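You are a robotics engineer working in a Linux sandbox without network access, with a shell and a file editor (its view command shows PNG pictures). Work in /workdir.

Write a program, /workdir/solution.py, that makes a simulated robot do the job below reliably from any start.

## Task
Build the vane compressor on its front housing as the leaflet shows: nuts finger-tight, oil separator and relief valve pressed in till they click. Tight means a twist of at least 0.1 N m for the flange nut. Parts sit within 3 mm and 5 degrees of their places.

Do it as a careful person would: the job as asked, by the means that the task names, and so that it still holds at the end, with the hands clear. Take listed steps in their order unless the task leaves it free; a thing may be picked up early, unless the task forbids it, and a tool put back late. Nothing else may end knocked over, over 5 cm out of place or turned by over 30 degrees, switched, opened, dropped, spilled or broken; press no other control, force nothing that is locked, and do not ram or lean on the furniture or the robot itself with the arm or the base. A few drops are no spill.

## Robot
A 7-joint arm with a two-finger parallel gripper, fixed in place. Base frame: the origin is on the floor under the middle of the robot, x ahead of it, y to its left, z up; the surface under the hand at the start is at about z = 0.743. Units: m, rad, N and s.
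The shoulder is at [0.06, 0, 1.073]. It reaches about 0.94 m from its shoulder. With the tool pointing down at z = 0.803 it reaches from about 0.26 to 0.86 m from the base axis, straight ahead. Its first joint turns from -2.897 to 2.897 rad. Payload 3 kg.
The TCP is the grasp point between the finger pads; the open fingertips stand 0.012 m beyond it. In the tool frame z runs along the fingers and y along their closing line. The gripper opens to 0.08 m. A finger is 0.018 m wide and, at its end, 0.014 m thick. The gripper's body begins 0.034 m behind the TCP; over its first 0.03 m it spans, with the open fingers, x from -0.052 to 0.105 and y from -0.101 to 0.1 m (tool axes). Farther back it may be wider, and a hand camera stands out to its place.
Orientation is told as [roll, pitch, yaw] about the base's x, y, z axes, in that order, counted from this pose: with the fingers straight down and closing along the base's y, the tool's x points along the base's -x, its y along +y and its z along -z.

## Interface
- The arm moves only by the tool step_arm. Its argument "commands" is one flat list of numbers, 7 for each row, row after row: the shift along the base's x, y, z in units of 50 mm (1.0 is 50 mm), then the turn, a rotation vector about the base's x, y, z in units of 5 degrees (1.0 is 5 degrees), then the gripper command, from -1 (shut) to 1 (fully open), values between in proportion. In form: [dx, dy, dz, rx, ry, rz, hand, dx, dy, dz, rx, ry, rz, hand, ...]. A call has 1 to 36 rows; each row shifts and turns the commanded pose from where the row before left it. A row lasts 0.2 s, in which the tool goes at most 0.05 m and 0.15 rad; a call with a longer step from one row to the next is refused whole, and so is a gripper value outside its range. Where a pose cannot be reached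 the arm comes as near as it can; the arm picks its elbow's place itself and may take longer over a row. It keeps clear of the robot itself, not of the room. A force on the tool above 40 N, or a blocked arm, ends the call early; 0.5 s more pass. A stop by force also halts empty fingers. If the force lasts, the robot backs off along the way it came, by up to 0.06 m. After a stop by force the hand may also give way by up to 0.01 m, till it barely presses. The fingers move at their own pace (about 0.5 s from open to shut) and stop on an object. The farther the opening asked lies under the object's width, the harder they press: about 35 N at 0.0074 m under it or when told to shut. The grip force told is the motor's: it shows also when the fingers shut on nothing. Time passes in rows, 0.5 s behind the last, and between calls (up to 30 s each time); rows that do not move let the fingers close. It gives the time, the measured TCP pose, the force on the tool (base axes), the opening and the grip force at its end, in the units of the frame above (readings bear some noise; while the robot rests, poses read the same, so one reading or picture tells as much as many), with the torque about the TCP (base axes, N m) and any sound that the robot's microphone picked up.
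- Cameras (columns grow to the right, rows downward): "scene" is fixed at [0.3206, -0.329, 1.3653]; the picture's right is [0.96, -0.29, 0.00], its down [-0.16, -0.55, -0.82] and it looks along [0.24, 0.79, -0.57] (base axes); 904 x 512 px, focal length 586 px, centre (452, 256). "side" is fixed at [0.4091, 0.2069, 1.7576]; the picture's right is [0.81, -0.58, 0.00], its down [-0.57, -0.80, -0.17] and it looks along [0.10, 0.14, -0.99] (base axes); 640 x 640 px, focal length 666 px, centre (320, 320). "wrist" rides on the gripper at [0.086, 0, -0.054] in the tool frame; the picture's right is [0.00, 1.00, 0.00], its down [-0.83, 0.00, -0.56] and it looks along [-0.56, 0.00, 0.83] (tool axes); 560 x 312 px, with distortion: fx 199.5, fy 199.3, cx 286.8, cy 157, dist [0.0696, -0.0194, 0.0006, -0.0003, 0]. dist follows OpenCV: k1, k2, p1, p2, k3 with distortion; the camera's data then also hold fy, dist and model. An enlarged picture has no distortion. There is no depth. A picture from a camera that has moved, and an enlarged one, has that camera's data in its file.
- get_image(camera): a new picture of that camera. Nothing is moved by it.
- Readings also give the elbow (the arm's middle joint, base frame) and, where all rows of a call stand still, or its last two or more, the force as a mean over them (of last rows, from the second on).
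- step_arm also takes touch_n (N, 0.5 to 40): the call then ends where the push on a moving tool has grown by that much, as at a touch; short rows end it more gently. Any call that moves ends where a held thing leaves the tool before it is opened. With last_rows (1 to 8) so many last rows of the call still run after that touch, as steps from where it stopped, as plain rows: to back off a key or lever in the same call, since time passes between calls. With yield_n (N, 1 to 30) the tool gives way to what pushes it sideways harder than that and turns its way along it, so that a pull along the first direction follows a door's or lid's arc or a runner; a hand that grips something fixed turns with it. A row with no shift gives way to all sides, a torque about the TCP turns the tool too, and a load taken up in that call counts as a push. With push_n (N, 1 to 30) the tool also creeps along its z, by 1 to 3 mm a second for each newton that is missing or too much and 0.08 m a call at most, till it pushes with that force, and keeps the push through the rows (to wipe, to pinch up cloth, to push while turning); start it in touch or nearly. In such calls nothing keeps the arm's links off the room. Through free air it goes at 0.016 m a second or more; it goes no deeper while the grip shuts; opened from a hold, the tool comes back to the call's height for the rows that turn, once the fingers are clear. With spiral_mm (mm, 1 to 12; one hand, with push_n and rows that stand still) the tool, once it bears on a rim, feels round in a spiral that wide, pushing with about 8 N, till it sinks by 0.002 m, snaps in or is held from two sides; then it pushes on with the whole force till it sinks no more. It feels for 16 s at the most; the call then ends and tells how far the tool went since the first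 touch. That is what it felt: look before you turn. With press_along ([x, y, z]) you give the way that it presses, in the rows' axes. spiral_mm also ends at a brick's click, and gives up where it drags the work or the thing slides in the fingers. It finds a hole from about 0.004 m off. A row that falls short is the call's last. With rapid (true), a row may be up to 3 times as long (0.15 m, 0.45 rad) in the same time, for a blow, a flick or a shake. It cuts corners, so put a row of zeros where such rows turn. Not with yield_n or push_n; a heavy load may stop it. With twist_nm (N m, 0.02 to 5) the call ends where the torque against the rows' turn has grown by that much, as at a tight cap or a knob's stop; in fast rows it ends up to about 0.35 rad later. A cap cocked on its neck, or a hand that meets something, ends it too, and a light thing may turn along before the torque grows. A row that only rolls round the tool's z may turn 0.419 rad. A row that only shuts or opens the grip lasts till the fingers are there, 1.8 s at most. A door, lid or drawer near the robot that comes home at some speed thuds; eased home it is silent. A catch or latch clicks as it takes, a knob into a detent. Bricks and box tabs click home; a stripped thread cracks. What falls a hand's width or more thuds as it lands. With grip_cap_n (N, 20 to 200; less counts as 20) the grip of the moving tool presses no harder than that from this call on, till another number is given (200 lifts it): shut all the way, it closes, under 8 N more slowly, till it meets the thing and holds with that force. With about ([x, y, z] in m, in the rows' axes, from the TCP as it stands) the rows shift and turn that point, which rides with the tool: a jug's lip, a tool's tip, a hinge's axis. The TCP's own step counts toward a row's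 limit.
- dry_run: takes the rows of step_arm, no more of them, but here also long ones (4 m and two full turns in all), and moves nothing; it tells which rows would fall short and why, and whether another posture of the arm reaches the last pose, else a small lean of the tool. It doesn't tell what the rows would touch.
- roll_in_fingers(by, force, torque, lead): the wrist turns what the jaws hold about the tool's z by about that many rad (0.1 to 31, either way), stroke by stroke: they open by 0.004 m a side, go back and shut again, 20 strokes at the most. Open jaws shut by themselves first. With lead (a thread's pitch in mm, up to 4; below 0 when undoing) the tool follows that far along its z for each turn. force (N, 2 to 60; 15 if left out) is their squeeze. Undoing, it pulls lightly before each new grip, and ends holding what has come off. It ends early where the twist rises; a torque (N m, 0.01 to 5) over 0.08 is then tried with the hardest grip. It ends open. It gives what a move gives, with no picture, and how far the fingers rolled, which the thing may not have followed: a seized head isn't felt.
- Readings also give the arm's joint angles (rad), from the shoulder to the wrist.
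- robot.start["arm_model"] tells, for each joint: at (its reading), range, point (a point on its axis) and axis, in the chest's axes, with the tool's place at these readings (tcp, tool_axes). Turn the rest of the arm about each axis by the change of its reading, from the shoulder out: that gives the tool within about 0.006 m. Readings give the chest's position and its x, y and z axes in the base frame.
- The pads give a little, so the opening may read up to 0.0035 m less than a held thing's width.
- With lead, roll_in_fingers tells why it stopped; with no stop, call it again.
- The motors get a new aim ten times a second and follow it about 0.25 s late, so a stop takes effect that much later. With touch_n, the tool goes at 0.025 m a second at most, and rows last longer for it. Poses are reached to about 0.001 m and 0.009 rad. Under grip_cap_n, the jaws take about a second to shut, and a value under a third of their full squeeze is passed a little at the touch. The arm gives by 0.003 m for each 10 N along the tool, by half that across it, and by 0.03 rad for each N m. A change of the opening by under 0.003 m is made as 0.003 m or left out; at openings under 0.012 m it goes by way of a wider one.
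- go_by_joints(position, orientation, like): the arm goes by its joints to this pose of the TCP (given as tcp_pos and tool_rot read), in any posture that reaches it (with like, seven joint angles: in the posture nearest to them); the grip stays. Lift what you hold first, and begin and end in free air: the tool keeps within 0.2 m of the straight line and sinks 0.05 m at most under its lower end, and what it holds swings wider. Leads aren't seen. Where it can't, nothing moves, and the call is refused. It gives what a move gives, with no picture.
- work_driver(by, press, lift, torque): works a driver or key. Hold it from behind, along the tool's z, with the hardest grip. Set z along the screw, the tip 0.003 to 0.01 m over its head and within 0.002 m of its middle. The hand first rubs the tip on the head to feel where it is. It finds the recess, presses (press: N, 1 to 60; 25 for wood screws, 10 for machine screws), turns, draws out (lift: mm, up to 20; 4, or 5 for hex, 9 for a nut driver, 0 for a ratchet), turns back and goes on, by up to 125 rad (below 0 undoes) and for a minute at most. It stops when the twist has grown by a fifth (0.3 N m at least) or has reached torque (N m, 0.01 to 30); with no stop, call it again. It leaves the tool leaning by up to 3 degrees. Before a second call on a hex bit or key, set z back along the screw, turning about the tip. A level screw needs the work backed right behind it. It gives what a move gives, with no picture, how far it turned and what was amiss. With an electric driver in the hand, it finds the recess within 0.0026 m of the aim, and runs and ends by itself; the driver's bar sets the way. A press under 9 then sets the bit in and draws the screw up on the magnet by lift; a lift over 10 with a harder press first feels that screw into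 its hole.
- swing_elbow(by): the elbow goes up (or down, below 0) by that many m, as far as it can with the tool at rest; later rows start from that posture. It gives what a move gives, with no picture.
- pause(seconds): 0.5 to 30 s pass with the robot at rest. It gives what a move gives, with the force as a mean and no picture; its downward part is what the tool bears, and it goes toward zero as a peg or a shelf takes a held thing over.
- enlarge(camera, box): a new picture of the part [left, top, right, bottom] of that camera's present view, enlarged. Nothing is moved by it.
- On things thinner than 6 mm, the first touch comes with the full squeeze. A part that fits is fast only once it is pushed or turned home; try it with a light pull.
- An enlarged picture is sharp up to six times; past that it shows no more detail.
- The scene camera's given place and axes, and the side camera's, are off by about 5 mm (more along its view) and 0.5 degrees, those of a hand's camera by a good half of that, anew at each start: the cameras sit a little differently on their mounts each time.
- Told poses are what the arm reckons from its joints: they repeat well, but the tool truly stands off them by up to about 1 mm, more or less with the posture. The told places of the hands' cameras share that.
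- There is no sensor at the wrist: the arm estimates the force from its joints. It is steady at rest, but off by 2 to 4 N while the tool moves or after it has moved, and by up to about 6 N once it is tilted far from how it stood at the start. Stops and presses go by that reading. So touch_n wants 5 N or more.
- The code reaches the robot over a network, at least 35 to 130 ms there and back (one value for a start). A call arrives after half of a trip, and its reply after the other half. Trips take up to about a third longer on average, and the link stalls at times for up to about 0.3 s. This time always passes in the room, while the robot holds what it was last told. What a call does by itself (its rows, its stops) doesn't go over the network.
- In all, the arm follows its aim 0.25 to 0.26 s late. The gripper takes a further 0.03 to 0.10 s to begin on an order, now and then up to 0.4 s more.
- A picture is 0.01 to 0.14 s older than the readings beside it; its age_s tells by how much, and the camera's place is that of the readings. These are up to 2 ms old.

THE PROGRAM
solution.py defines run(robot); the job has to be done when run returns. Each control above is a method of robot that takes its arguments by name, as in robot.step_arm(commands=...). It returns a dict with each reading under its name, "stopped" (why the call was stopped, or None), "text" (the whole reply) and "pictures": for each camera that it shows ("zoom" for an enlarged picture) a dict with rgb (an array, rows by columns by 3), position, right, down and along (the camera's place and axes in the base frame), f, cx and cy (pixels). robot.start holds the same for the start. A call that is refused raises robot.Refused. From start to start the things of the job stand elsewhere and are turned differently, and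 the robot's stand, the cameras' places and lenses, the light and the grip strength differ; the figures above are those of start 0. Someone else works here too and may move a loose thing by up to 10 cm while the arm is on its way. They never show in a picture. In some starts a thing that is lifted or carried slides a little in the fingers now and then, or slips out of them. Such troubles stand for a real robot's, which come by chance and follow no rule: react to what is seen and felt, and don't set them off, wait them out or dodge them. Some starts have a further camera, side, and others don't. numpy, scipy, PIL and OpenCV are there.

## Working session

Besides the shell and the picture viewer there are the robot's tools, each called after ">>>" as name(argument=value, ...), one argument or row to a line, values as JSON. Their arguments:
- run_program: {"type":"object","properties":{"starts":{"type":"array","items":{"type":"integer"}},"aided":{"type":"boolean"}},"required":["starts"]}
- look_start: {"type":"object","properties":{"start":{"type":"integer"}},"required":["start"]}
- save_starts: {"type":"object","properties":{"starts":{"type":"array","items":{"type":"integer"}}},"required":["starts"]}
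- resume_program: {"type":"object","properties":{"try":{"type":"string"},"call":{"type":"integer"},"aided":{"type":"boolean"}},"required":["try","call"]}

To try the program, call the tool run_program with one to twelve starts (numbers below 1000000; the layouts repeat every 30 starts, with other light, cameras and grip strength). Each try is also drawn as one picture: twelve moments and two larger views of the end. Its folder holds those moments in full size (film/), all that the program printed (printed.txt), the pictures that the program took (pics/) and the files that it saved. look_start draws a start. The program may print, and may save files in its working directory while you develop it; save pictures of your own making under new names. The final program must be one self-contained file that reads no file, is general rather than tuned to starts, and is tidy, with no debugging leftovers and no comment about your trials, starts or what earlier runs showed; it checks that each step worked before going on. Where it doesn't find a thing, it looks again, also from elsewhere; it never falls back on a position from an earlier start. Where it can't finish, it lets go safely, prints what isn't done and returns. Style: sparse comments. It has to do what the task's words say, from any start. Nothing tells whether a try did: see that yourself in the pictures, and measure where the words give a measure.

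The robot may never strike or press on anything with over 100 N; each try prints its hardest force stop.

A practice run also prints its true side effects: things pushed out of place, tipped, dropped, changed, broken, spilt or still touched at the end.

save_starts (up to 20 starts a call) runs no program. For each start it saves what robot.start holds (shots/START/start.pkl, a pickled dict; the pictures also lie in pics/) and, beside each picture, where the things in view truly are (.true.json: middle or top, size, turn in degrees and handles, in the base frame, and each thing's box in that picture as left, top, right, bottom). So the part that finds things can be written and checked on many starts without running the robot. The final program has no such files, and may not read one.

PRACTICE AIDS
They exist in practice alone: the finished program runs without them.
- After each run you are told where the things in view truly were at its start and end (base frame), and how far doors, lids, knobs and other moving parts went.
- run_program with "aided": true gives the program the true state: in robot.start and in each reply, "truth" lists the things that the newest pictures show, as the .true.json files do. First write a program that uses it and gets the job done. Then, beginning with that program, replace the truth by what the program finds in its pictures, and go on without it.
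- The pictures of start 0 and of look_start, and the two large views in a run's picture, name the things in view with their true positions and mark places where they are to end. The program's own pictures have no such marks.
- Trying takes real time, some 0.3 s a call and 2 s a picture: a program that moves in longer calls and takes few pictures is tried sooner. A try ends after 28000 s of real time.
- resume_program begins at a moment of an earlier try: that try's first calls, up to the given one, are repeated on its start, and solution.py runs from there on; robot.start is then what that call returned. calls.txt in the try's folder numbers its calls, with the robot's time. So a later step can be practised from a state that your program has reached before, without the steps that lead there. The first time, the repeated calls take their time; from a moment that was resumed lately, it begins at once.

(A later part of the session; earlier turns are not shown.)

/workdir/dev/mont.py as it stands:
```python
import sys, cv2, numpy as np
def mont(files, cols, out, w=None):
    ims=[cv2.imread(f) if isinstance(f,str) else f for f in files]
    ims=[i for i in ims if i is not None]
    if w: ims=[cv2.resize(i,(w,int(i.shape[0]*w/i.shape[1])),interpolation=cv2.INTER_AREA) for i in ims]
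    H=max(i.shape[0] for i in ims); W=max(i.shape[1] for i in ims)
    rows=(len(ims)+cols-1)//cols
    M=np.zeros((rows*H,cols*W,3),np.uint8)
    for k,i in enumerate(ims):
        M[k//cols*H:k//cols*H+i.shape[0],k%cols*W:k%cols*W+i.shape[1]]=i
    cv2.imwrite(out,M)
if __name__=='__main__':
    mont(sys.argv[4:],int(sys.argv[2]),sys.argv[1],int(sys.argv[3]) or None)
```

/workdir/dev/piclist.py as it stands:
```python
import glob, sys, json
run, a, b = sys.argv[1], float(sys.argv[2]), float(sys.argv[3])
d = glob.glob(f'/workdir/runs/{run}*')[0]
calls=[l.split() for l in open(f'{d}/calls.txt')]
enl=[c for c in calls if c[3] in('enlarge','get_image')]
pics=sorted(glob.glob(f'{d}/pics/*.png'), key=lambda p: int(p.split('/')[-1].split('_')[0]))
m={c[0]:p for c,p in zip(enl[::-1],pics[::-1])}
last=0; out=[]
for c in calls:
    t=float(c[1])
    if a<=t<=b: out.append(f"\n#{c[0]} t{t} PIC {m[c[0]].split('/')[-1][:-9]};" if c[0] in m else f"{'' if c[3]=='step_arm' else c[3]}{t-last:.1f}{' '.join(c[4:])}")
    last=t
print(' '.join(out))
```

>>> run_program(
  starts=[27,28,29,80],
)

```text
start 27: the program ran to its end; ended at 1169 s after 694 calls; force stops 0; side effects: none; picture: runs/041_start27/film.png
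truly, at the start (base frame, m): needle bearing middle [0.512, 0.344, 0.739], turned 106.0 degrees; needle bearing middle [0.351, 0.394, 0.739], turned -104.0 degrees; oval cylinder middle [0.481, 0.599, 0.751], turned -48.0 degrees; slotted rotor middle [0.453, 0.069, 0.783], turned 2.0 degrees; vane middle [0.573, 0.105, 0.756], turned 17.0 degrees; vane middle [0.581, 0.081, 0.756], turned 17.0 degrees; vane middle [0.589, 0.056, 0.756], turned 17.0 degrees; vane middle [0.596, 0.031, 0.756], turned 17.0 degrees; vane middle [0.604, 0.006, 0.756], turned 17.0 degrees; valve sleeve middle [0.476, -0.043, 0.751], turned -14.0 degrees; valve sleeve middle [0.669, -0.034, 0.751], turned 149.0 degrees; end plate middle [0.61, 0.444, 0.744], turned 76.0 degrees; flange nut middle [0.419, 0.342, 0.74], turned -107.0 degrees; flange nut middle [0.602, 0.335, 0.74], turned -57.0 degrees; flange nut middle [0.482, 0.284, 0.74], turned -90.0 degrees; flange nut middle [0.513, 0.239, 0.74], turned -118.0 degrees
truly, at the end (base frame, m): needle bearing middle [0.61, 0.233, 0.785], turned 118.0 degrees; needle bearing middle [0.611, 0.233, 0.851], turned -102.0 degrees; oval cylinder middle [0.611, 0.233, 0.813], turned -80.0 degrees; slotted rotor middle [0.611, 0.233, 0.807], turned -8.0 degrees; vane middle [0.628, 0.239, 0.813], turned 172.0 degrees; vane middle [0.621, 0.219, 0.813], turned -80.0 degrees; vane middle [0.6, 0.218, 0.813], turned -151.0 degrees; vane middle [0.593, 0.239, 0.813], turned 137.0 degrees; vane middle [0.61, 0.251, 0.813], turned 65.0 degrees; valve sleeve middle [0.649, 0.24, 0.813], turned 135.0 degrees; valve sleeve middle [0.572, 0.226, 0.813], turned 148.0 degrees; end plate middle [0.611, 0.233, 0.846], turned -80.0 degrees; flange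 nut middle [0.647, 0.216, 0.856], turned -90.0 degrees; flange nut middle [0.59, 0.198, 0.856], turned -30.0 degrees; flange nut middle [0.579, 0.259, 0.856], turned -29.0 degrees; flange nut middle [0.639, 0.262, 0.856], turned -89.0 degrees
The compressor is built.

start 28: the program ran to its end; ended at 1398 s after 765 calls; force stops 0; side effects: none; picture: runs/041_start28/film.png
truly, at the start (base frame, m): needle bearing middle [0.529, 0.214, 0.748], turned 8.0 degrees; needle bearing middle [0.794, 0.056, 0.748], turned -159.0 degrees; oval cylinder middle [0.447, 0.046, 0.76], turned -35.0 degrees; slotted rotor middle [0.72, -0.1, 0.792], turned -137.0 degrees; vane middle [0.61, -0.128, 0.765], turned -4.0 degrees; vane middle [0.609, -0.154, 0.765], turned -4.0 degrees; vane middle [0.607, -0.18, 0.765], turned -4.0 degrees; vane middle [0.605, -0.206, 0.765], turned -4.0 degrees; vane middle [0.604, -0.231, 0.765], turned -4.0 degrees; valve sleeve middle [0.566, -0.311, 0.76], turned -138.0 degrees; valve sleeve middle [0.64, -0.315, 0.76], turned 159.0 degrees; end plate middle [0.724, 0.182, 0.753], turned -138.0 degrees; flange nut middle [0.611, 0.208, 0.749], turned 65.0 degrees; flange nut middle [0.597, 0.158, 0.749], turned -49.0 degrees; flange nut middle [0.562, 0.032, 0.749], turned -73.0 degrees; flange nut middle [0.553, -0.027, 0.749], turned 7.0 degrees
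truly, at the end (base frame, m): needle bearing middle [0.683, 0.02, 0.86], turned 10.0 degrees; needle bearing middle [0.683, 0.02, 0.794], turned -138.0 degrees; oval cylinder middle [0.683, 0.019, 0.822], turned -98.0 degrees; slotted rotor middle [0.683, 0.02, 0.816], turned -97.0 degrees; vane middle [0.689, 0.003, 0.822], turned -97.0 degrees; vane middle [0.701, 0.02, 0.822], turned -25.0 degrees; vane middle [0.668, 0.03, 0.822], turned 120.0 degrees; vane middle [0.688, 0.037, 0.822], turned 47.0 degrees; vane middle [0.668, 0.009, 0.822], turned -169.0 degrees; valve sleeve middle [0.644, 0.025, 0.822], turned -78.0 degrees; valve sleeve middle [0.722, 0.014, 0.822], turned 175.0 degrees; end plate middle [0.683, 0.02, 0.855], turned -98.0 degrees; flange nut middle [0.661, 0.054, 0.865], turned 70.0 degrees; flange nut middle [0.713, -0.009, 0.865], turned -51.0 degrees; flange nut middle [0.719, 0.038, 0.865], turned -51.0 degrees; flange nut middle [0.652, -0.008, 0.865], turned 70.0 degrees
the vane has moved
the flange nut slipped out of the fingers
the arm fell short
The compressor is built.

start 29: the program ran to its end; ended at 1150 s after 674 calls; force stops 0; side effects: none; picture: runs/041_start29/film.png
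truly, at the start (base frame, m): needle bearing middle [0.799, 0.113, 0.74], turned 142.0 degrees; needle bearing middle [0.821, 0.277, 0.74], turned -134.0 degrees; oval cylinder middle [0.634, 0.271, 0.752], turned -149.0 degrees; slotted rotor middle [0.744, -0.263, 0.784], turned -123.0 degrees; vane middle [0.519, -0.097, 0.757], turned -26.0 degrees; vane middle [0.508, -0.12, 0.757], turned -26.0 degrees; vane middle [0.496, -0.144, 0.757], turned -26.0 degrees; vane middle [0.485, -0.167, 0.757], turned -26.0 degrees; vane middle [0.473, -0.19, 0.757], turned -26.0 degrees; valve sleeve middle [0.796, -0.049, 0.752], turned 169.0 degrees; valve sleeve middle [0.462, 0.083, 0.752], turned -21.0 degrees; end plate middle [0.753, 0.432, 0.745], turned -21.0 degrees; flange nut middle [0.501, 0.122, 0.741], turned -126.0 degrees; flange nut middle [0.639, 0.156, 0.741], turned -78.0 degrees; flange nut middle [0.549, 0.138, 0.741], turned -101.0 degrees; flange nut middle [0.496, 0.043, 0.741], turned -94.0 degrees
truly, at the end (base frame, m): needle bearing middle [0.662, 0.036, 0.787], turned 135.0 degrees; needle bearing middle [0.662, 0.036, 0.853], turned -134.0 degrees; oval cylinder middle [0.661, 0.037, 0.814], turned -95.0 degrees; slotted rotor middle [0.661, 0.036, 0.808], turned -94.0 degrees; vane middle [0.68, 0.037, 0.814], turned -22.0 degrees; vane middle [0.669, 0.019, 0.814], turned -94.0 degrees; vane middle [0.648, 0.024, 0.814], turned -166.0 degrees; vane middle [0.646, 0.046, 0.814], turned 122.0 degrees; vane middle [0.666, 0.054, 0.814], turned 51.0 degrees; valve sleeve middle [0.622, 0.04, 0.814], turned -125.0 degrees; valve sleeve middle [0.701, 0.034, 0.814], turned 124.0 degrees; end plate middle [0.661, 0.036, 0.847], turned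 -95.0 degrees; flange nut middle [0.638, 0.07, 0.857], turned -113.0 degrees; flange nut middle [0.697, 0.057, 0.857], turned 4.0 degrees; flange nut middle [0.633, 0.007, 0.857], turned -53.0 degrees; flange nut middle [0.693, 0.01, 0.857], turned -115.0 degrees
The compressor is built.

start 80: the program ran to its end; ended at 1174 s after 683 calls; force stops 0; side effects: none; picture: runs/041_start80/film.png
truly, at the start (base frame, m): needle bearing middle [0.496, 0.213, 0.758], turned 17.0 degrees; needle bearing middle [0.57, 0.172, 0.758], turned -79.0 degrees; oval cylinder middle [0.61, 0.37, 0.77], turned 72.0 degrees; slotted rotor middle [0.739, 0.032, 0.802], turned -147.0 degrees; vane middle [0.6, -0.116, 0.775], turned 12.0 degrees; vane middle [0.606, -0.142, 0.775], turned 12.0 degrees; vane middle [0.611, -0.167, 0.775], turned 12.0 degrees; vane middle [0.617, -0.192, 0.775], turned 12.0 degrees; vane middle [0.622, -0.218, 0.775], turned 12.0 degrees; valve sleeve middle [0.491, -0.097, 0.77], turned 155.0 degrees; valve sleeve middle [0.524, -0.096, 0.77], turned -93.0 degrees; end plate middle [0.695, 0.201, 0.763], turned -38.0 degrees; flange nut middle [0.473, 0.08, 0.759], turned -118.0 degrees; flange nut middle [0.47, 0.039, 0.759], turned -63.0 degrees; flange nut middle [0.521, 0.111, 0.759], turned -118.0 degrees; flange nut middle [0.532, 0.009, 0.759], turned -99.0 degrees
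truly, at the end (base frame, m): needle bearing middle [0.635, 0.056, 0.87], turned 21.0 degrees; needle bearing middle [0.635, 0.056, 0.804], turned 111.0 degrees; oval cylinder middle [0.635, 0.057, 0.832], turned -85.0 degrees; slotted rotor middle [0.635, 0.056, 0.826], turned -153.0 degrees; vane middle [0.653, 0.061, 0.832], turned -9.0 degrees; vane middle [0.646, 0.041, 0.832], turned -81.0 degrees; vane middle [0.624, 0.041, 0.832], turned -152.0 degrees; vane middle [0.635, 0.074, 0.832], turned 63.0 degrees; vane middle [0.618, 0.062, 0.832], turned 135.0 degrees; valve sleeve middle [0.596, 0.054, 0.832], turned 150.0 degrees; valve sleeve middle [0.675, 0.06, 0.832], turned -142.0 degrees; end plate middle [0.635, 0.057, 0.865], turned -86.0 degrees; flange nut middle [0.67, 0.035, 0.875], turned -38.0 degrees; flange nut middle [0.611, 0.023, 0.875], turned -39.0 degrees; flange nut middle [0.667, 0.082, 0.875], turned -98.0 degrees; flange nut middle [0.606, 0.085, 0.875], turned -98.0 degrees
the oil separator slipped out of the fingers
The compressor is built.
```

```bash
cd /workdir/dev; PYTHONPATH=.:$PYTHONPATH python3 mont.py /tmp/m2.png 4 420 $(for r in 041_start27 041_start28 041_start29 041_start80; do ls ../runs/$r/pics/*.png | tail -5 | sed -n '1p;5p'; done); for r in 041_start27 041_start28 041_start29 041_start80; do echo $r; cat ../runs/$r/printed.txt | cut -c1-200; ls ../runs/$r/film | tail -3; done
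```

```text
041_start27
The compressor is built.
09_885s.png
10_1037s.png
11_1169s.png
041_start28
the vane has moved
the flange nut slipped out of the fingers
the arm fell short
The compressor is built.
09_1062s.png
10_1240s.png
11_1398s.png
041_start29
The compressor is built.
09_844s.png
10_989s.png
11_1150s.png
041_start80
the oil separator slipped out of the fingers
The compressor is built.
09_860s.png
10_1006s.png
11_1174s.png
```

View /tmp/m2.png

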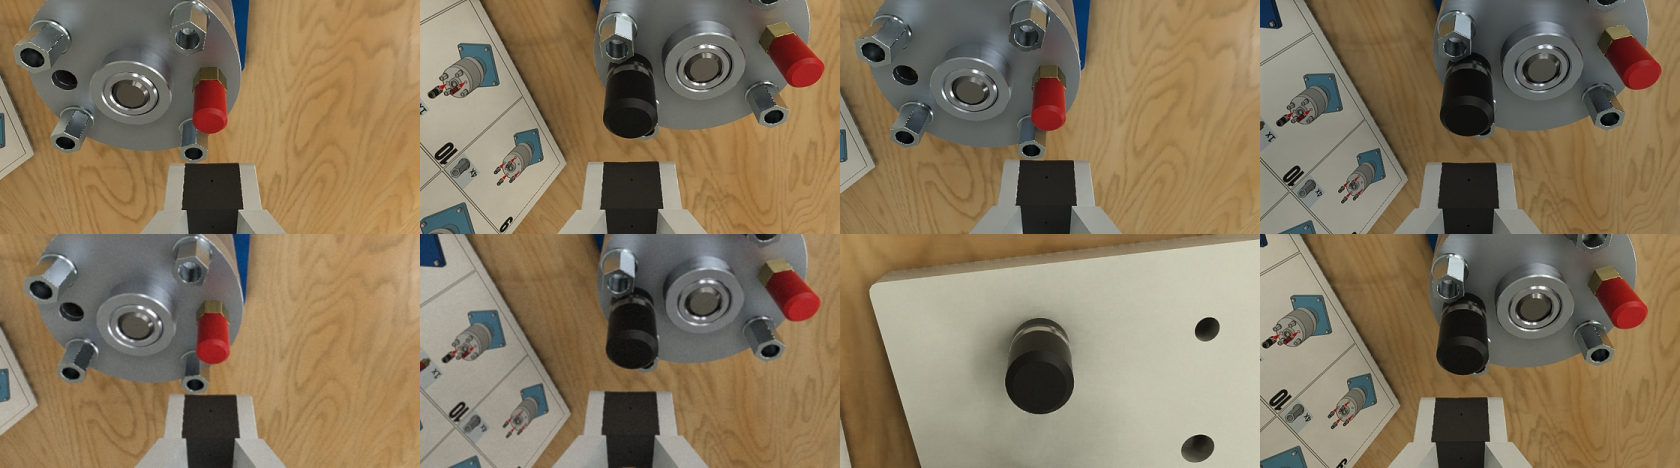

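View /workdir/runs/041_start28/film.png

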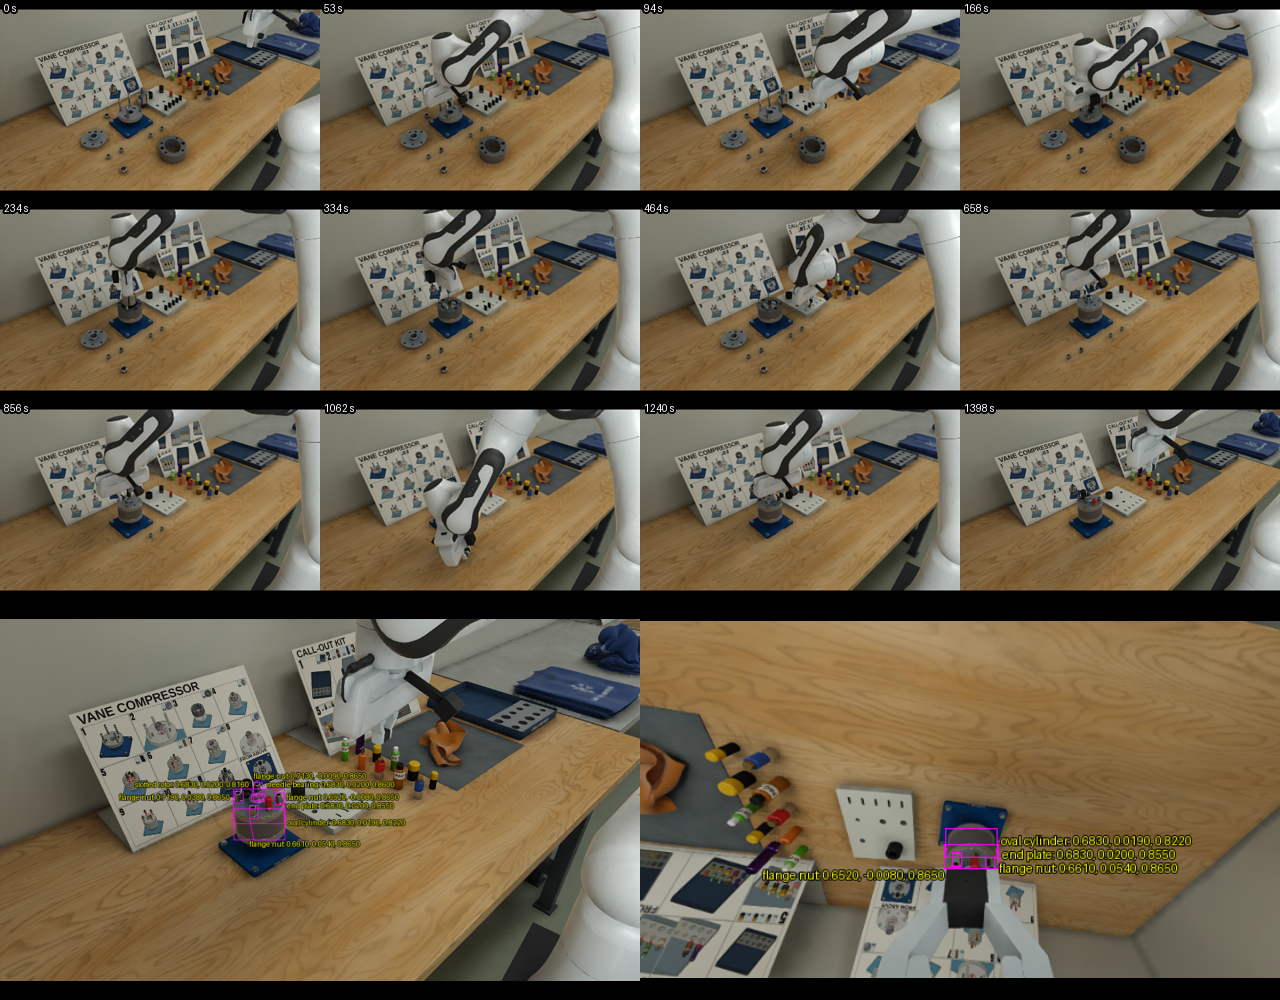

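>>> run_program(
  starts=[81,132,247,365],
)

```text
start 81: the program ran to its end; ended at 1259 s after 694 calls; force stops 0; side effects: none; picture: runs/042_start81/film.png
truly, at the start (base frame, m): needle bearing middle [0.354, 0.769, 0.746], turned -156.0 degrees; needle bearing middle [0.155, 0.581, 0.746], turned -29.0 degrees; oval cylinder middle [0.164, 0.443, 0.758], turned 154.0 degrees; slotted rotor middle [0.393, 0.383, 0.79], turned -162.0 degrees; vane middle [0.464, 0.441, 0.763], turned 57.0 degrees; vane middle [0.486, 0.427, 0.763], turned 57.0 degrees; vane middle [0.507, 0.413, 0.763], turned 57.0 degrees; vane middle [0.529, 0.398, 0.763], turned 57.0 degrees; vane middle [0.551, 0.384, 0.763], turned 57.0 degrees; valve sleeve middle [0.312, 0.362, 0.758], turned -149.0 degrees; valve sleeve middle [0.631, 0.585, 0.758], turned 50.0 degrees; end plate middle [0.208, 0.718, 0.751], turned -116.0 degrees; flange nut middle [0.239, 0.539, 0.747], turned -127.0 degrees; flange nut middle [0.238, 0.603, 0.747], turned -15.0 degrees; flange nut middle [0.44, 0.497, 0.747], turned -24.0 degrees; flange nut middle [0.278, 0.513, 0.747], turned 152.0 degrees
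truly, at the end (base frame, m): needle bearing middle [0.375, 0.616, 0.858], turned -143.0 degrees; needle bearing middle [0.375, 0.616, 0.792], turned 58.0 degrees; oval cylinder middle [0.375, 0.616, 0.82], turned -35.0 degrees; slotted rotor middle [0.375, 0.616, 0.814], turned -177.0 degrees; vane middle [0.393, 0.614, 0.82], turned -32.0 degrees; vane middle [0.378, 0.598, 0.82], turned -103.0 degrees; vane middle [0.359, 0.607, 0.82], turned -176.0 degrees; vane middle [0.361, 0.628, 0.82], turned 111.0 degrees; vane middle [0.382, 0.632, 0.82], turned 40.0 degrees; valve sleeve middle [0.397, 0.648, 0.82], turned -6.0 degrees; valve sleeve middle [0.351, 0.583, 0.82], turned -18.0 degrees; end plate middle [0.375, 0.616, 0.853], turned -35.0 degrees; flange nut middle [0.334, 0.612, 0.863], turned -107.0 degrees; flange nut middle [0.413, 0.629, 0.863], turned 12.0 degrees; flange nut middle [0.375, 0.656, 0.863], turned -48.0 degrees; flange nut middle [0.385, 0.576, 0.863], turned 134.0 degrees
the end plate is no longer where it was
The compressor is built.

start 132: the program ran to its end; ended at 1375 s after 797 calls; force stops 0; side effects: none; picture: runs/042_start132/film.png
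truly, at the start (base frame, m): needle bearing middle [0.457, 0.375, 0.754], turned -12.0 degrees; needle bearing middle [0.575, 0.662, 0.754], turned 179.0 degrees; oval cylinder middle [0.266, 0.688, 0.766], turned 34.0 degrees; slotted rotor middle [0.529, 0.284, 0.798], turned -10.0 degrees; vane middle [0.631, 0.412, 0.771], turned 66.0 degrees; vane middle [0.655, 0.401, 0.771], turned 66.0 degrees; vane middle [0.679, 0.39, 0.771], turned 66.0 degrees; vane middle [0.702, 0.38, 0.771], turned 66.0 degrees; vane middle [0.726, 0.369, 0.771], turned 66.0 degrees; valve sleeve middle [0.421, 0.458, 0.766], turned -64.0 degrees; valve sleeve middle [0.399, 0.583, 0.766], turned 90.0 degrees; end plate middle [0.426, 0.767, 0.759], turned -45.0 degrees; flange nut middle [0.36, 0.566, 0.755], turned 54.0 degrees; flange nut middle [0.377, 0.676, 0.755], turned -20.0 degrees; flange nut middle [0.503, 0.465, 0.755], turned 16.0 degrees; flange nut middle [0.418, 0.417, 0.755], turned 49.0 degrees
truly, at the end (base frame, m): needle bearing middle [0.526, 0.571, 0.8], turned 57.0 degrees; needle bearing middle [0.526, 0.571, 0.866], turned 144.0 degrees; oval cylinder middle [0.525, 0.571, 0.828], turned -40.0 degrees; slotted rotor middle [0.526, 0.571, 0.822], turned 36.0 degrees; vane middle [0.535, 0.587, 0.828], turned 37.0 degrees; vane middle [0.544, 0.568, 0.828], turned -35.0 degrees; vane middle [0.529, 0.553, 0.828], turned -107.0 degrees; vane middle [0.513, 0.584, 0.828], turned 109.0 degrees; vane middle [0.51, 0.563, 0.828], turned -180.0 degrees; valve sleeve middle [0.551, 0.601, 0.828], turned -112.0 degrees; valve sleeve middle [0.5, 0.54, 0.828], turned 61.0 degrees; end plate middle [0.526, 0.571, 0.861], turned -40.0 degrees; flange nut middle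 [0.485, 0.571, 0.871], turned 64.0 degrees; flange nut middle [0.533, 0.531, 0.871], turned 4.0 degrees; flange nut middle [0.565, 0.582, 0.871], turned -129.0 degrees; flange nut middle [0.529, 0.612, 0.871], turned 62.0 degrees
the needle bearing lay where the fingers cannot take it
the needle bearing lay where the fingers cannot take it
the end plate is no longer where it was
the flange nut is no longer where it was
The compressor is built.

start 247: the program ran to its end; ended at 1143 s after 668 calls; force stops 0; side effects: none; picture: runs/042_start247/film.png
truly, at the start (base frame, m): needle bearing middle [0.251, 0.787, 0.755], turned -58.0 degrees; needle bearing middle [0.392, 0.745, 0.755], turned 137.0 degrees; oval cylinder middle [0.361, 0.313, 0.767], turned 2.0 degrees; slotted rotor middle [0.729, 0.441, 0.799], turned -98.0 degrees; vane middle [0.562, 0.342, 0.772], turned 40.0 degrees; vane middle [0.579, 0.322, 0.772], turned 40.0 degrees; vane middle [0.596, 0.302, 0.772], turned 40.0 degrees; vane middle [0.613, 0.282, 0.772], turned 40.0 degrees; vane middle [0.63, 0.263, 0.772], turned 40.0 degrees; valve sleeve middle [0.436, 0.241, 0.767], turned -110.0 degrees; valve sleeve middle [0.526, 0.641, 0.767], turned 2.0 degrees; end plate middle [0.331, 0.554, 0.76], turned -127.0 degrees; flange nut middle [0.39, 0.487, 0.756], turned -73.0 degrees; flange nut middle [0.451, 0.361, 0.756], turned 143.0 degrees; flange nut middle [0.464, 0.418, 0.756], turned -57.0 degrees; flange nut middle [0.478, 0.332, 0.756], turned -50.0 degrees
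truly, at the end (base frame, m): needle bearing middle [0.532, 0.504, 0.867], turned -63.0 degrees; needle bearing middle [0.533, 0.504, 0.801], turned -60.0 degrees; oval cylinder middle [0.533, 0.504, 0.829], turned -50.0 degrees; slotted rotor middle [0.532, 0.504, 0.823], turned -121.0 degrees; vane middle [0.545, 0.518, 0.829], turned 23.0 degrees; vane middle [0.531, 0.486, 0.829], turned -121.0 degrees; vane middle [0.515, 0.5, 0.829], turned 167.0 degrees; vane middle [0.523, 0.52, 0.829], turned 95.0 degrees; valve sleeve middle [0.563, 0.53, 0.829], turned 41.0 degrees; valve sleeve middle [0.503, 0.479, 0.829], turned 73.0 degrees; end plate middle [0.532, 0.504, 0.862], turned -50.0 degrees; flange nut middle [0.573, 0.508, 0.872], turned -58.0 degrees; flange nut middle [0.533, 0.463, 0.872], turned 121.0 degrees; flange nut middle [0.492, 0.511, 0.872], turned -59.0 degrees; flange nut middle [0.543, 0.544, 0.872], turned -57.0 degrees; oil separator middle [0.558, 0.526, 0.877], turned -50.0 degrees
The compressor is built.

start 365: the program ran to its end; ended at 1574 s after 877 calls; force stops 0; side effects: none; picture: runs/042_start365/film.png
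truly, at the start (base frame, m): needle bearing middle [0.497, 0.199, 0.75], turned 159.0 degrees; needle bearing middle [0.853, 0.316, 0.75], turned 166.0 degrees; oval cylinder middle [0.752, 0.393, 0.762], turned 15.0 degrees; slotted rotor middle [0.719, 0.098, 0.794], turned -34.0 degrees; vane middle [0.629, 0.044, 0.767], turned 12.0 degrees; vane middle [0.634, 0.019, 0.767], turned 12.0 degrees; vane middle [0.639, -0.007, 0.767], turned 12.0 degrees; vane middle [0.644, -0.032, 0.767], turned 12.0 degrees; vane middle [0.649, -0.058, 0.767], turned 12.0 degrees; valve sleeve middle [0.882, 0.23, 0.762], turned 95.0 degrees; valve sleeve middle [0.883, 0.073, 0.762], turned 72.0 degrees; end plate middle [0.567, 0.562, 0.755], turned 72.0 degrees; flange nut middle [0.605, 0.313, 0.751], turned -126.0 degrees; flange nut middle [0.591, 0.183, 0.751], turned 79.0 degrees; flange nut middle [0.64, 0.225, 0.751], turned -75.0 degrees; flange nut middle [0.615, 0.114, 0.751], turned -83.0 degrees
truly, at the end (base frame, m): needle bearing middle [0.737, 0.249, 0.796], turned 72.0 degrees; needle bearing middle [0.736, 0.249, 0.862], turned 176.0 degrees; oval cylinder middle [0.736, 0.25, 0.824], turned -77.0 degrees; slotted rotor middle [0.736, 0.249, 0.818], turned 2.0 degrees; vane middle [0.752, 0.258, 0.824], turned 2.0 degrees; vane middle [0.75, 0.237, 0.824], turned -69.0 degrees; vane middle [0.729, 0.233, 0.824], turned -141.0 degrees; vane middle [0.718, 0.251, 0.824], turned 147.0 degrees; vane middle [0.733, 0.267, 0.824], turned 75.0 degrees; valve sleeve middle [0.697, 0.241, 0.824], turned 170.0 degrees; valve sleeve middle [0.775, 0.258, 0.824], turned 175.0 degrees; end plate middle [0.736, 0.249, 0.857], turned -77.0 degrees; flange nut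 middle [0.764, 0.28, 0.867], turned -91.0 degrees; flange nut middle [0.774, 0.234, 0.867], turned 90.0 degrees; flange nut middle [0.717, 0.213, 0.867], turned -90.0 degrees; flange nut middle [0.703, 0.274, 0.867], turned -90.0 degrees
the needle bearing lay where the fingers cannot take it
the needle bearing lay where the fingers cannot take it
the needle bearing lay where the fingers cannot take it
the arm fell short
The compressor is built.
```

```bash
cd /workdir/dev; PYTHONPATH=.:$PYTHONPATH python3 mont.py /tmp/m2.png 4 420 $(for r in 042_start81 042_start132 042_start247 042_start365; do ls ../runs/$r/pics/*.png | tail -5 | sed -n '1p;5p'; done); ls ../runs/042_start247/pics | grep png | wc -l; ls ../runs/042_start247; ls ../runs/042_start247/film; head -5 ../runs/042_start247/calls.txt | cut -c1-200
```

```text
109
calls.txt
film
film.png
pics
printed.txt
solution.py
00_0s.png
01_51s.png
02_85s.png
03_147s.png
04_205s.png
05_290s.png
06_362s.png
07_498s.png
08_691s.png
09_901s.png
10_1000s.png
11_1143s.png
1 10.3 s step_arm
2 10.3 s enlarge
3 12.9 s dry_run
4 17.2 s step_arm
5 17.3 s enlarge
```

View /tmp/m2.png

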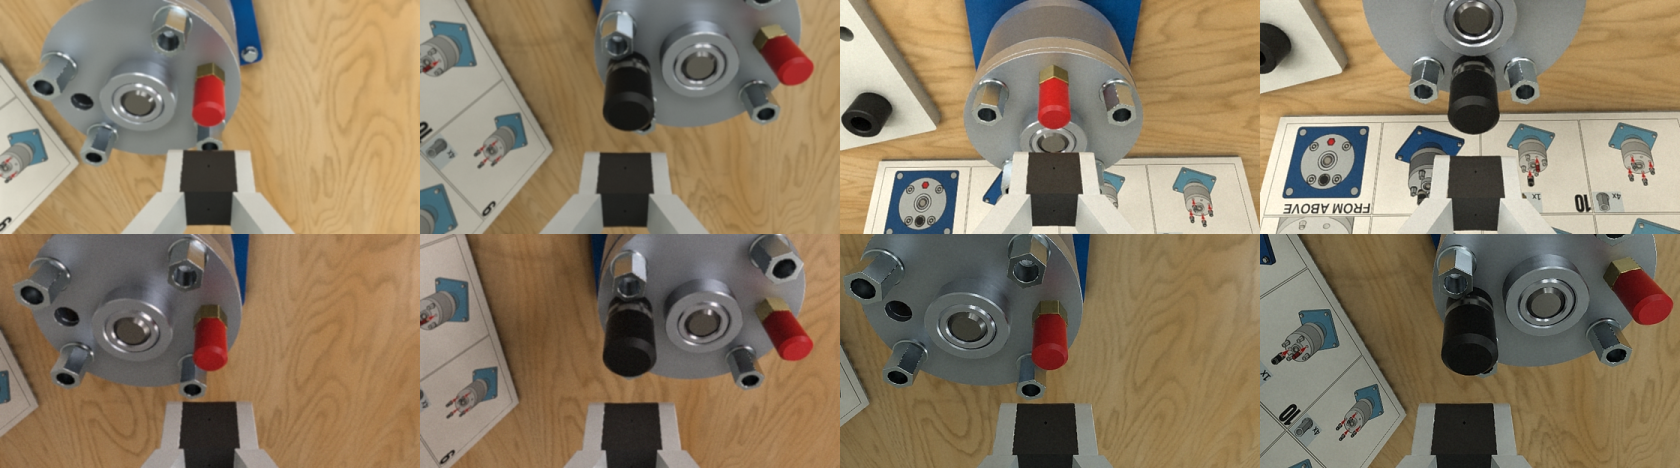

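```bash
cd /workdir/dev; PYTHONPATH=.:$PYTHONPATH python3 piclist.py 042_start247 440 600 | grep -i -E "pic|enl|image" | head -30; ls ../runs/042_start247/pics/*.png | sed -n '50,75p' | xargs -n1 basename | tr '\n' ' '; PYTHONPATH=.:$PYTHONPATH python3 mont.py /tmp/m3.png 5 340 $(ls ../runs/042_start247/pics/*.png | sed -n '56,80p')
```

```text
#262 t441.1 PIC 297; 2.3 1.5 1.0 1.7 0.7 1.6 4.6 
#270 t454.6 PIC 306; 0.9 2.0 0.9 1.0 1.5 5.1 
#277 t466.1 PIC 313; 1.0 1.0 3.0 1.3 1.6 2.6 1.8 1.5 1.4 3.6 
#288 t484.9 PIC 325; 2.1 1.6 0.9 1.8 0.9 1.6 4.5 
#296 t498.4 PIC 334; 0.8 2.0 0.9 1.0 0.9 1.0 1.6 7.8 
#305 t514.5 PIC 343; 1.4 1.0 0.9 3.2 0.9 1.6 
#312 t523.5 PIC 350; 4.6 4.1 
#315 t532.3 PIC 354; 0.9 1.9 1.0 0.9 1.6 6.3 
#322 t545.0 PIC 361; 1.5 0.9 1.0 0.9 3.2 0.9 1.6 
#330 t555.0 PIC 369; 2.5 4.6 
#333 t562.1 PIC 373; 2.0 1.6 0.9 1.0 1.0 1.5 5.0 
#341 t575.2 PIC 381; 1.3 0.9 3.8 0.9 1.6 
#347 t583.7 PIC 387; dry_run2.8 dry_run0.1 4.0 
#351 t590.6 PIC 392; 0.9 1.6 0.9 1.0 1.5 dry_run0.1
165_zoom.png 174_zoom.png 183_zoom.png 185_zoom.png 193_zoom.png 205_zoom.png 214_zoom.png 222_zoom.png 236_zoom.png 245_zoom.png 253_zoom.png 266_zoom.png 275_zoom.png 283_zoom.png 285_zoom.png 297_zoom.png 306_zoom.png 313_zoom.png 325_zoom.png 334_zoom.png 343_zoom.png 350_zoom.png 354_zoom.png 361_zoom.png 369_zoom.png 373_zoom.png 
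```

View /tmp/m3.png

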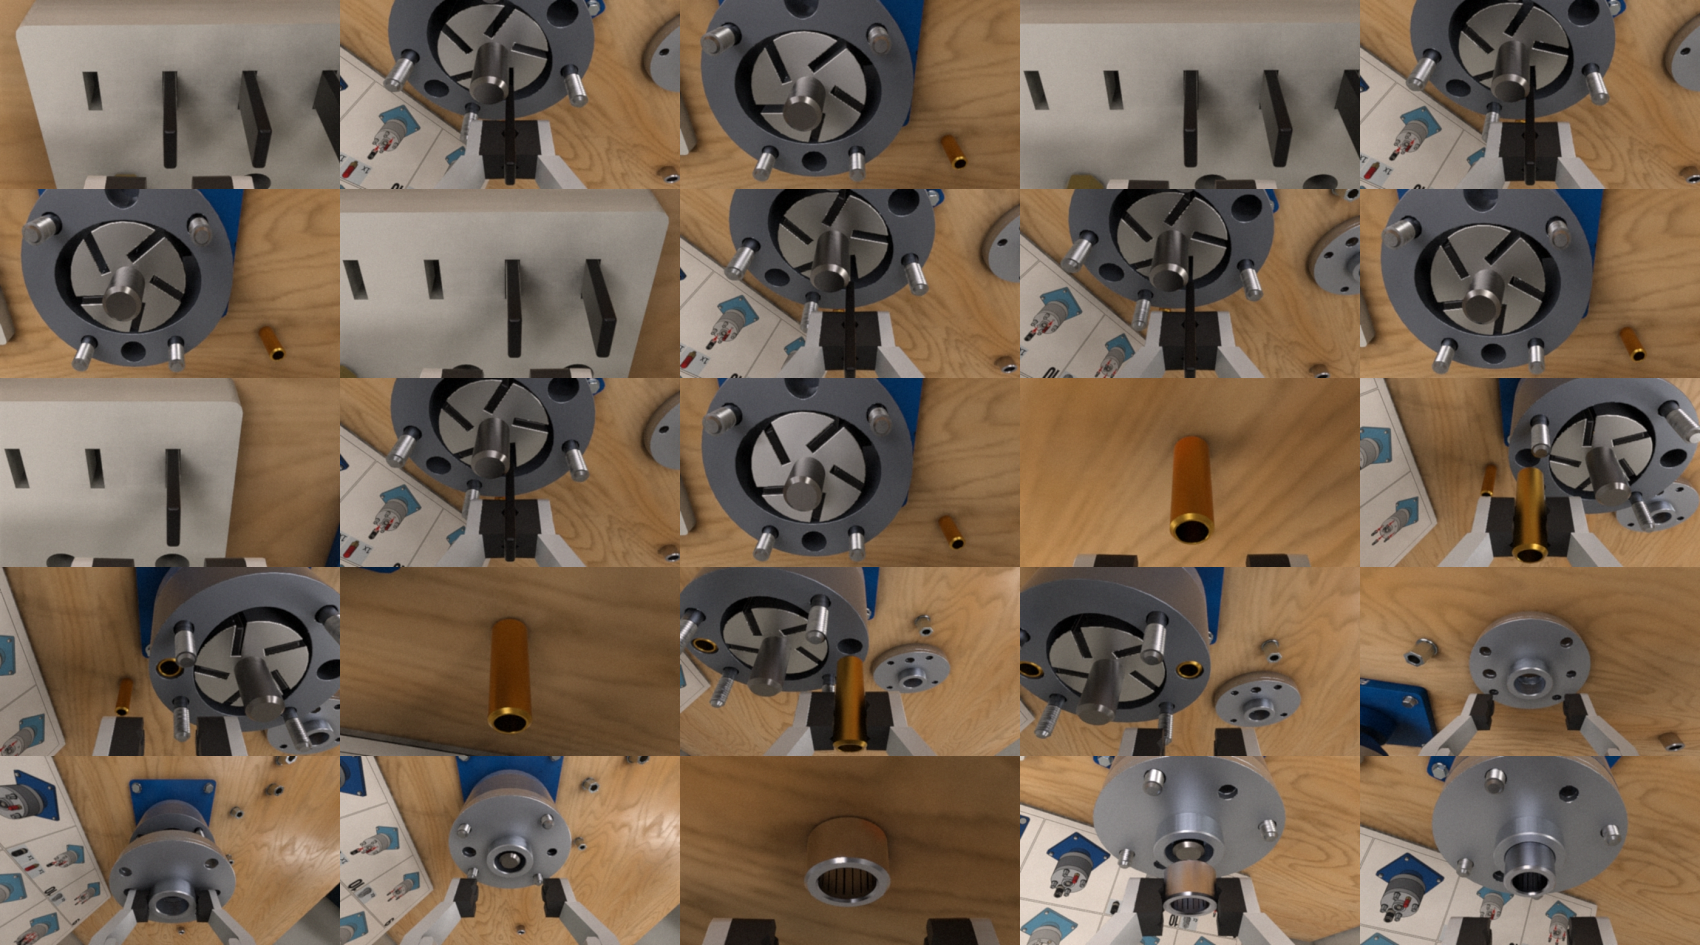

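View /workdir/runs/042_start247/pics/325_zoom.png

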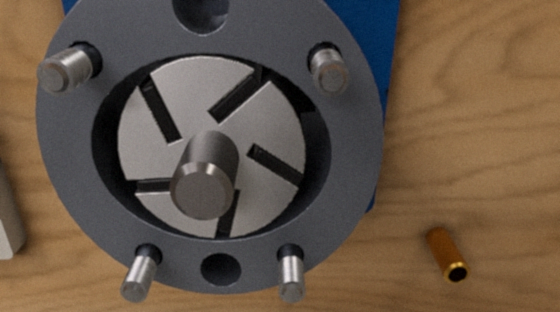

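```bash
cd /workdir; ls runs/042_start247/pics/*.png | sed -n '66,70p'; cmp solution.py /tmp/final_040.py && echo same; cmp solution.py runs/042_start247/solution.py && echo same-as-run; grep -n -E "open\(|imwrite|\.save\(|pickle|truth|np\.load|import " solution.py; echo ---; grep -n "#" solution.py | head -60; echo ---; grep -n -i -E "start [0-9]|trial|earlier run|debug" solution.py; python3 -m pyflakes solution.py 2>&1 | head
```

```text
runs/042_start247/pics/306_zoom.png
runs/042_start247/pics/313_zoom.png
runs/042_start247/pics/325_zoom.png
runs/042_start247/pics/334_zoom.png
runs/042_start247/pics/343_zoom.png
same
same-as-run
2:import itertools
3:from collections import namedtuple
4:from contextlib import suppress
5:from functools import cache, cached_property, lru_cache
7:import cv2
8:import numpy as np
9:from scipy.spatial import cKDTree
10:from scipy.spatial.transform import Rotation
---
93:# ---------------------------------------------------------------- shapes
360:# ---------------------------------------------------------------- vision
455:        # Steel looks grey only where it mirrors the ceiling.
676:    # The paint alone does not tell one end from the other.
698:# ---------------------------------------------------------------- arm
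954:# ---------------------------------------------------------------- bench
1083:# ---------------------------------------------------------------- survey
1087:# Sides from which the housing is measured: swerve, lean and distance.
1093:# Ways in which a part can lie, each with the number of headings that look alike.
1221:        # Each sighting is off by the same shift in the camera's own axes.
1287:        # A part may seem to cut a little into what it leans on; less is allowed where it is easily mistaken.
1434:# ---------------------------------------------------------------- grasps
1549:            # A vane on its edge is let go at a slant, so that it tips over flat.
1664:# ---------------------------------------------------------------- job
1666:# Each step: part, host, place in the host's frame, mouth, depths and guide (see Seat).
1711:                # Each nut slackens the earlier ones a little, so all get a second turn.
1794:            # One behind the housing goes first, before the compressor grows in front of it.
2069:        # A black vane in its black slot is easier to feel than to see.
---
python3.13: No module named pyflakes
```

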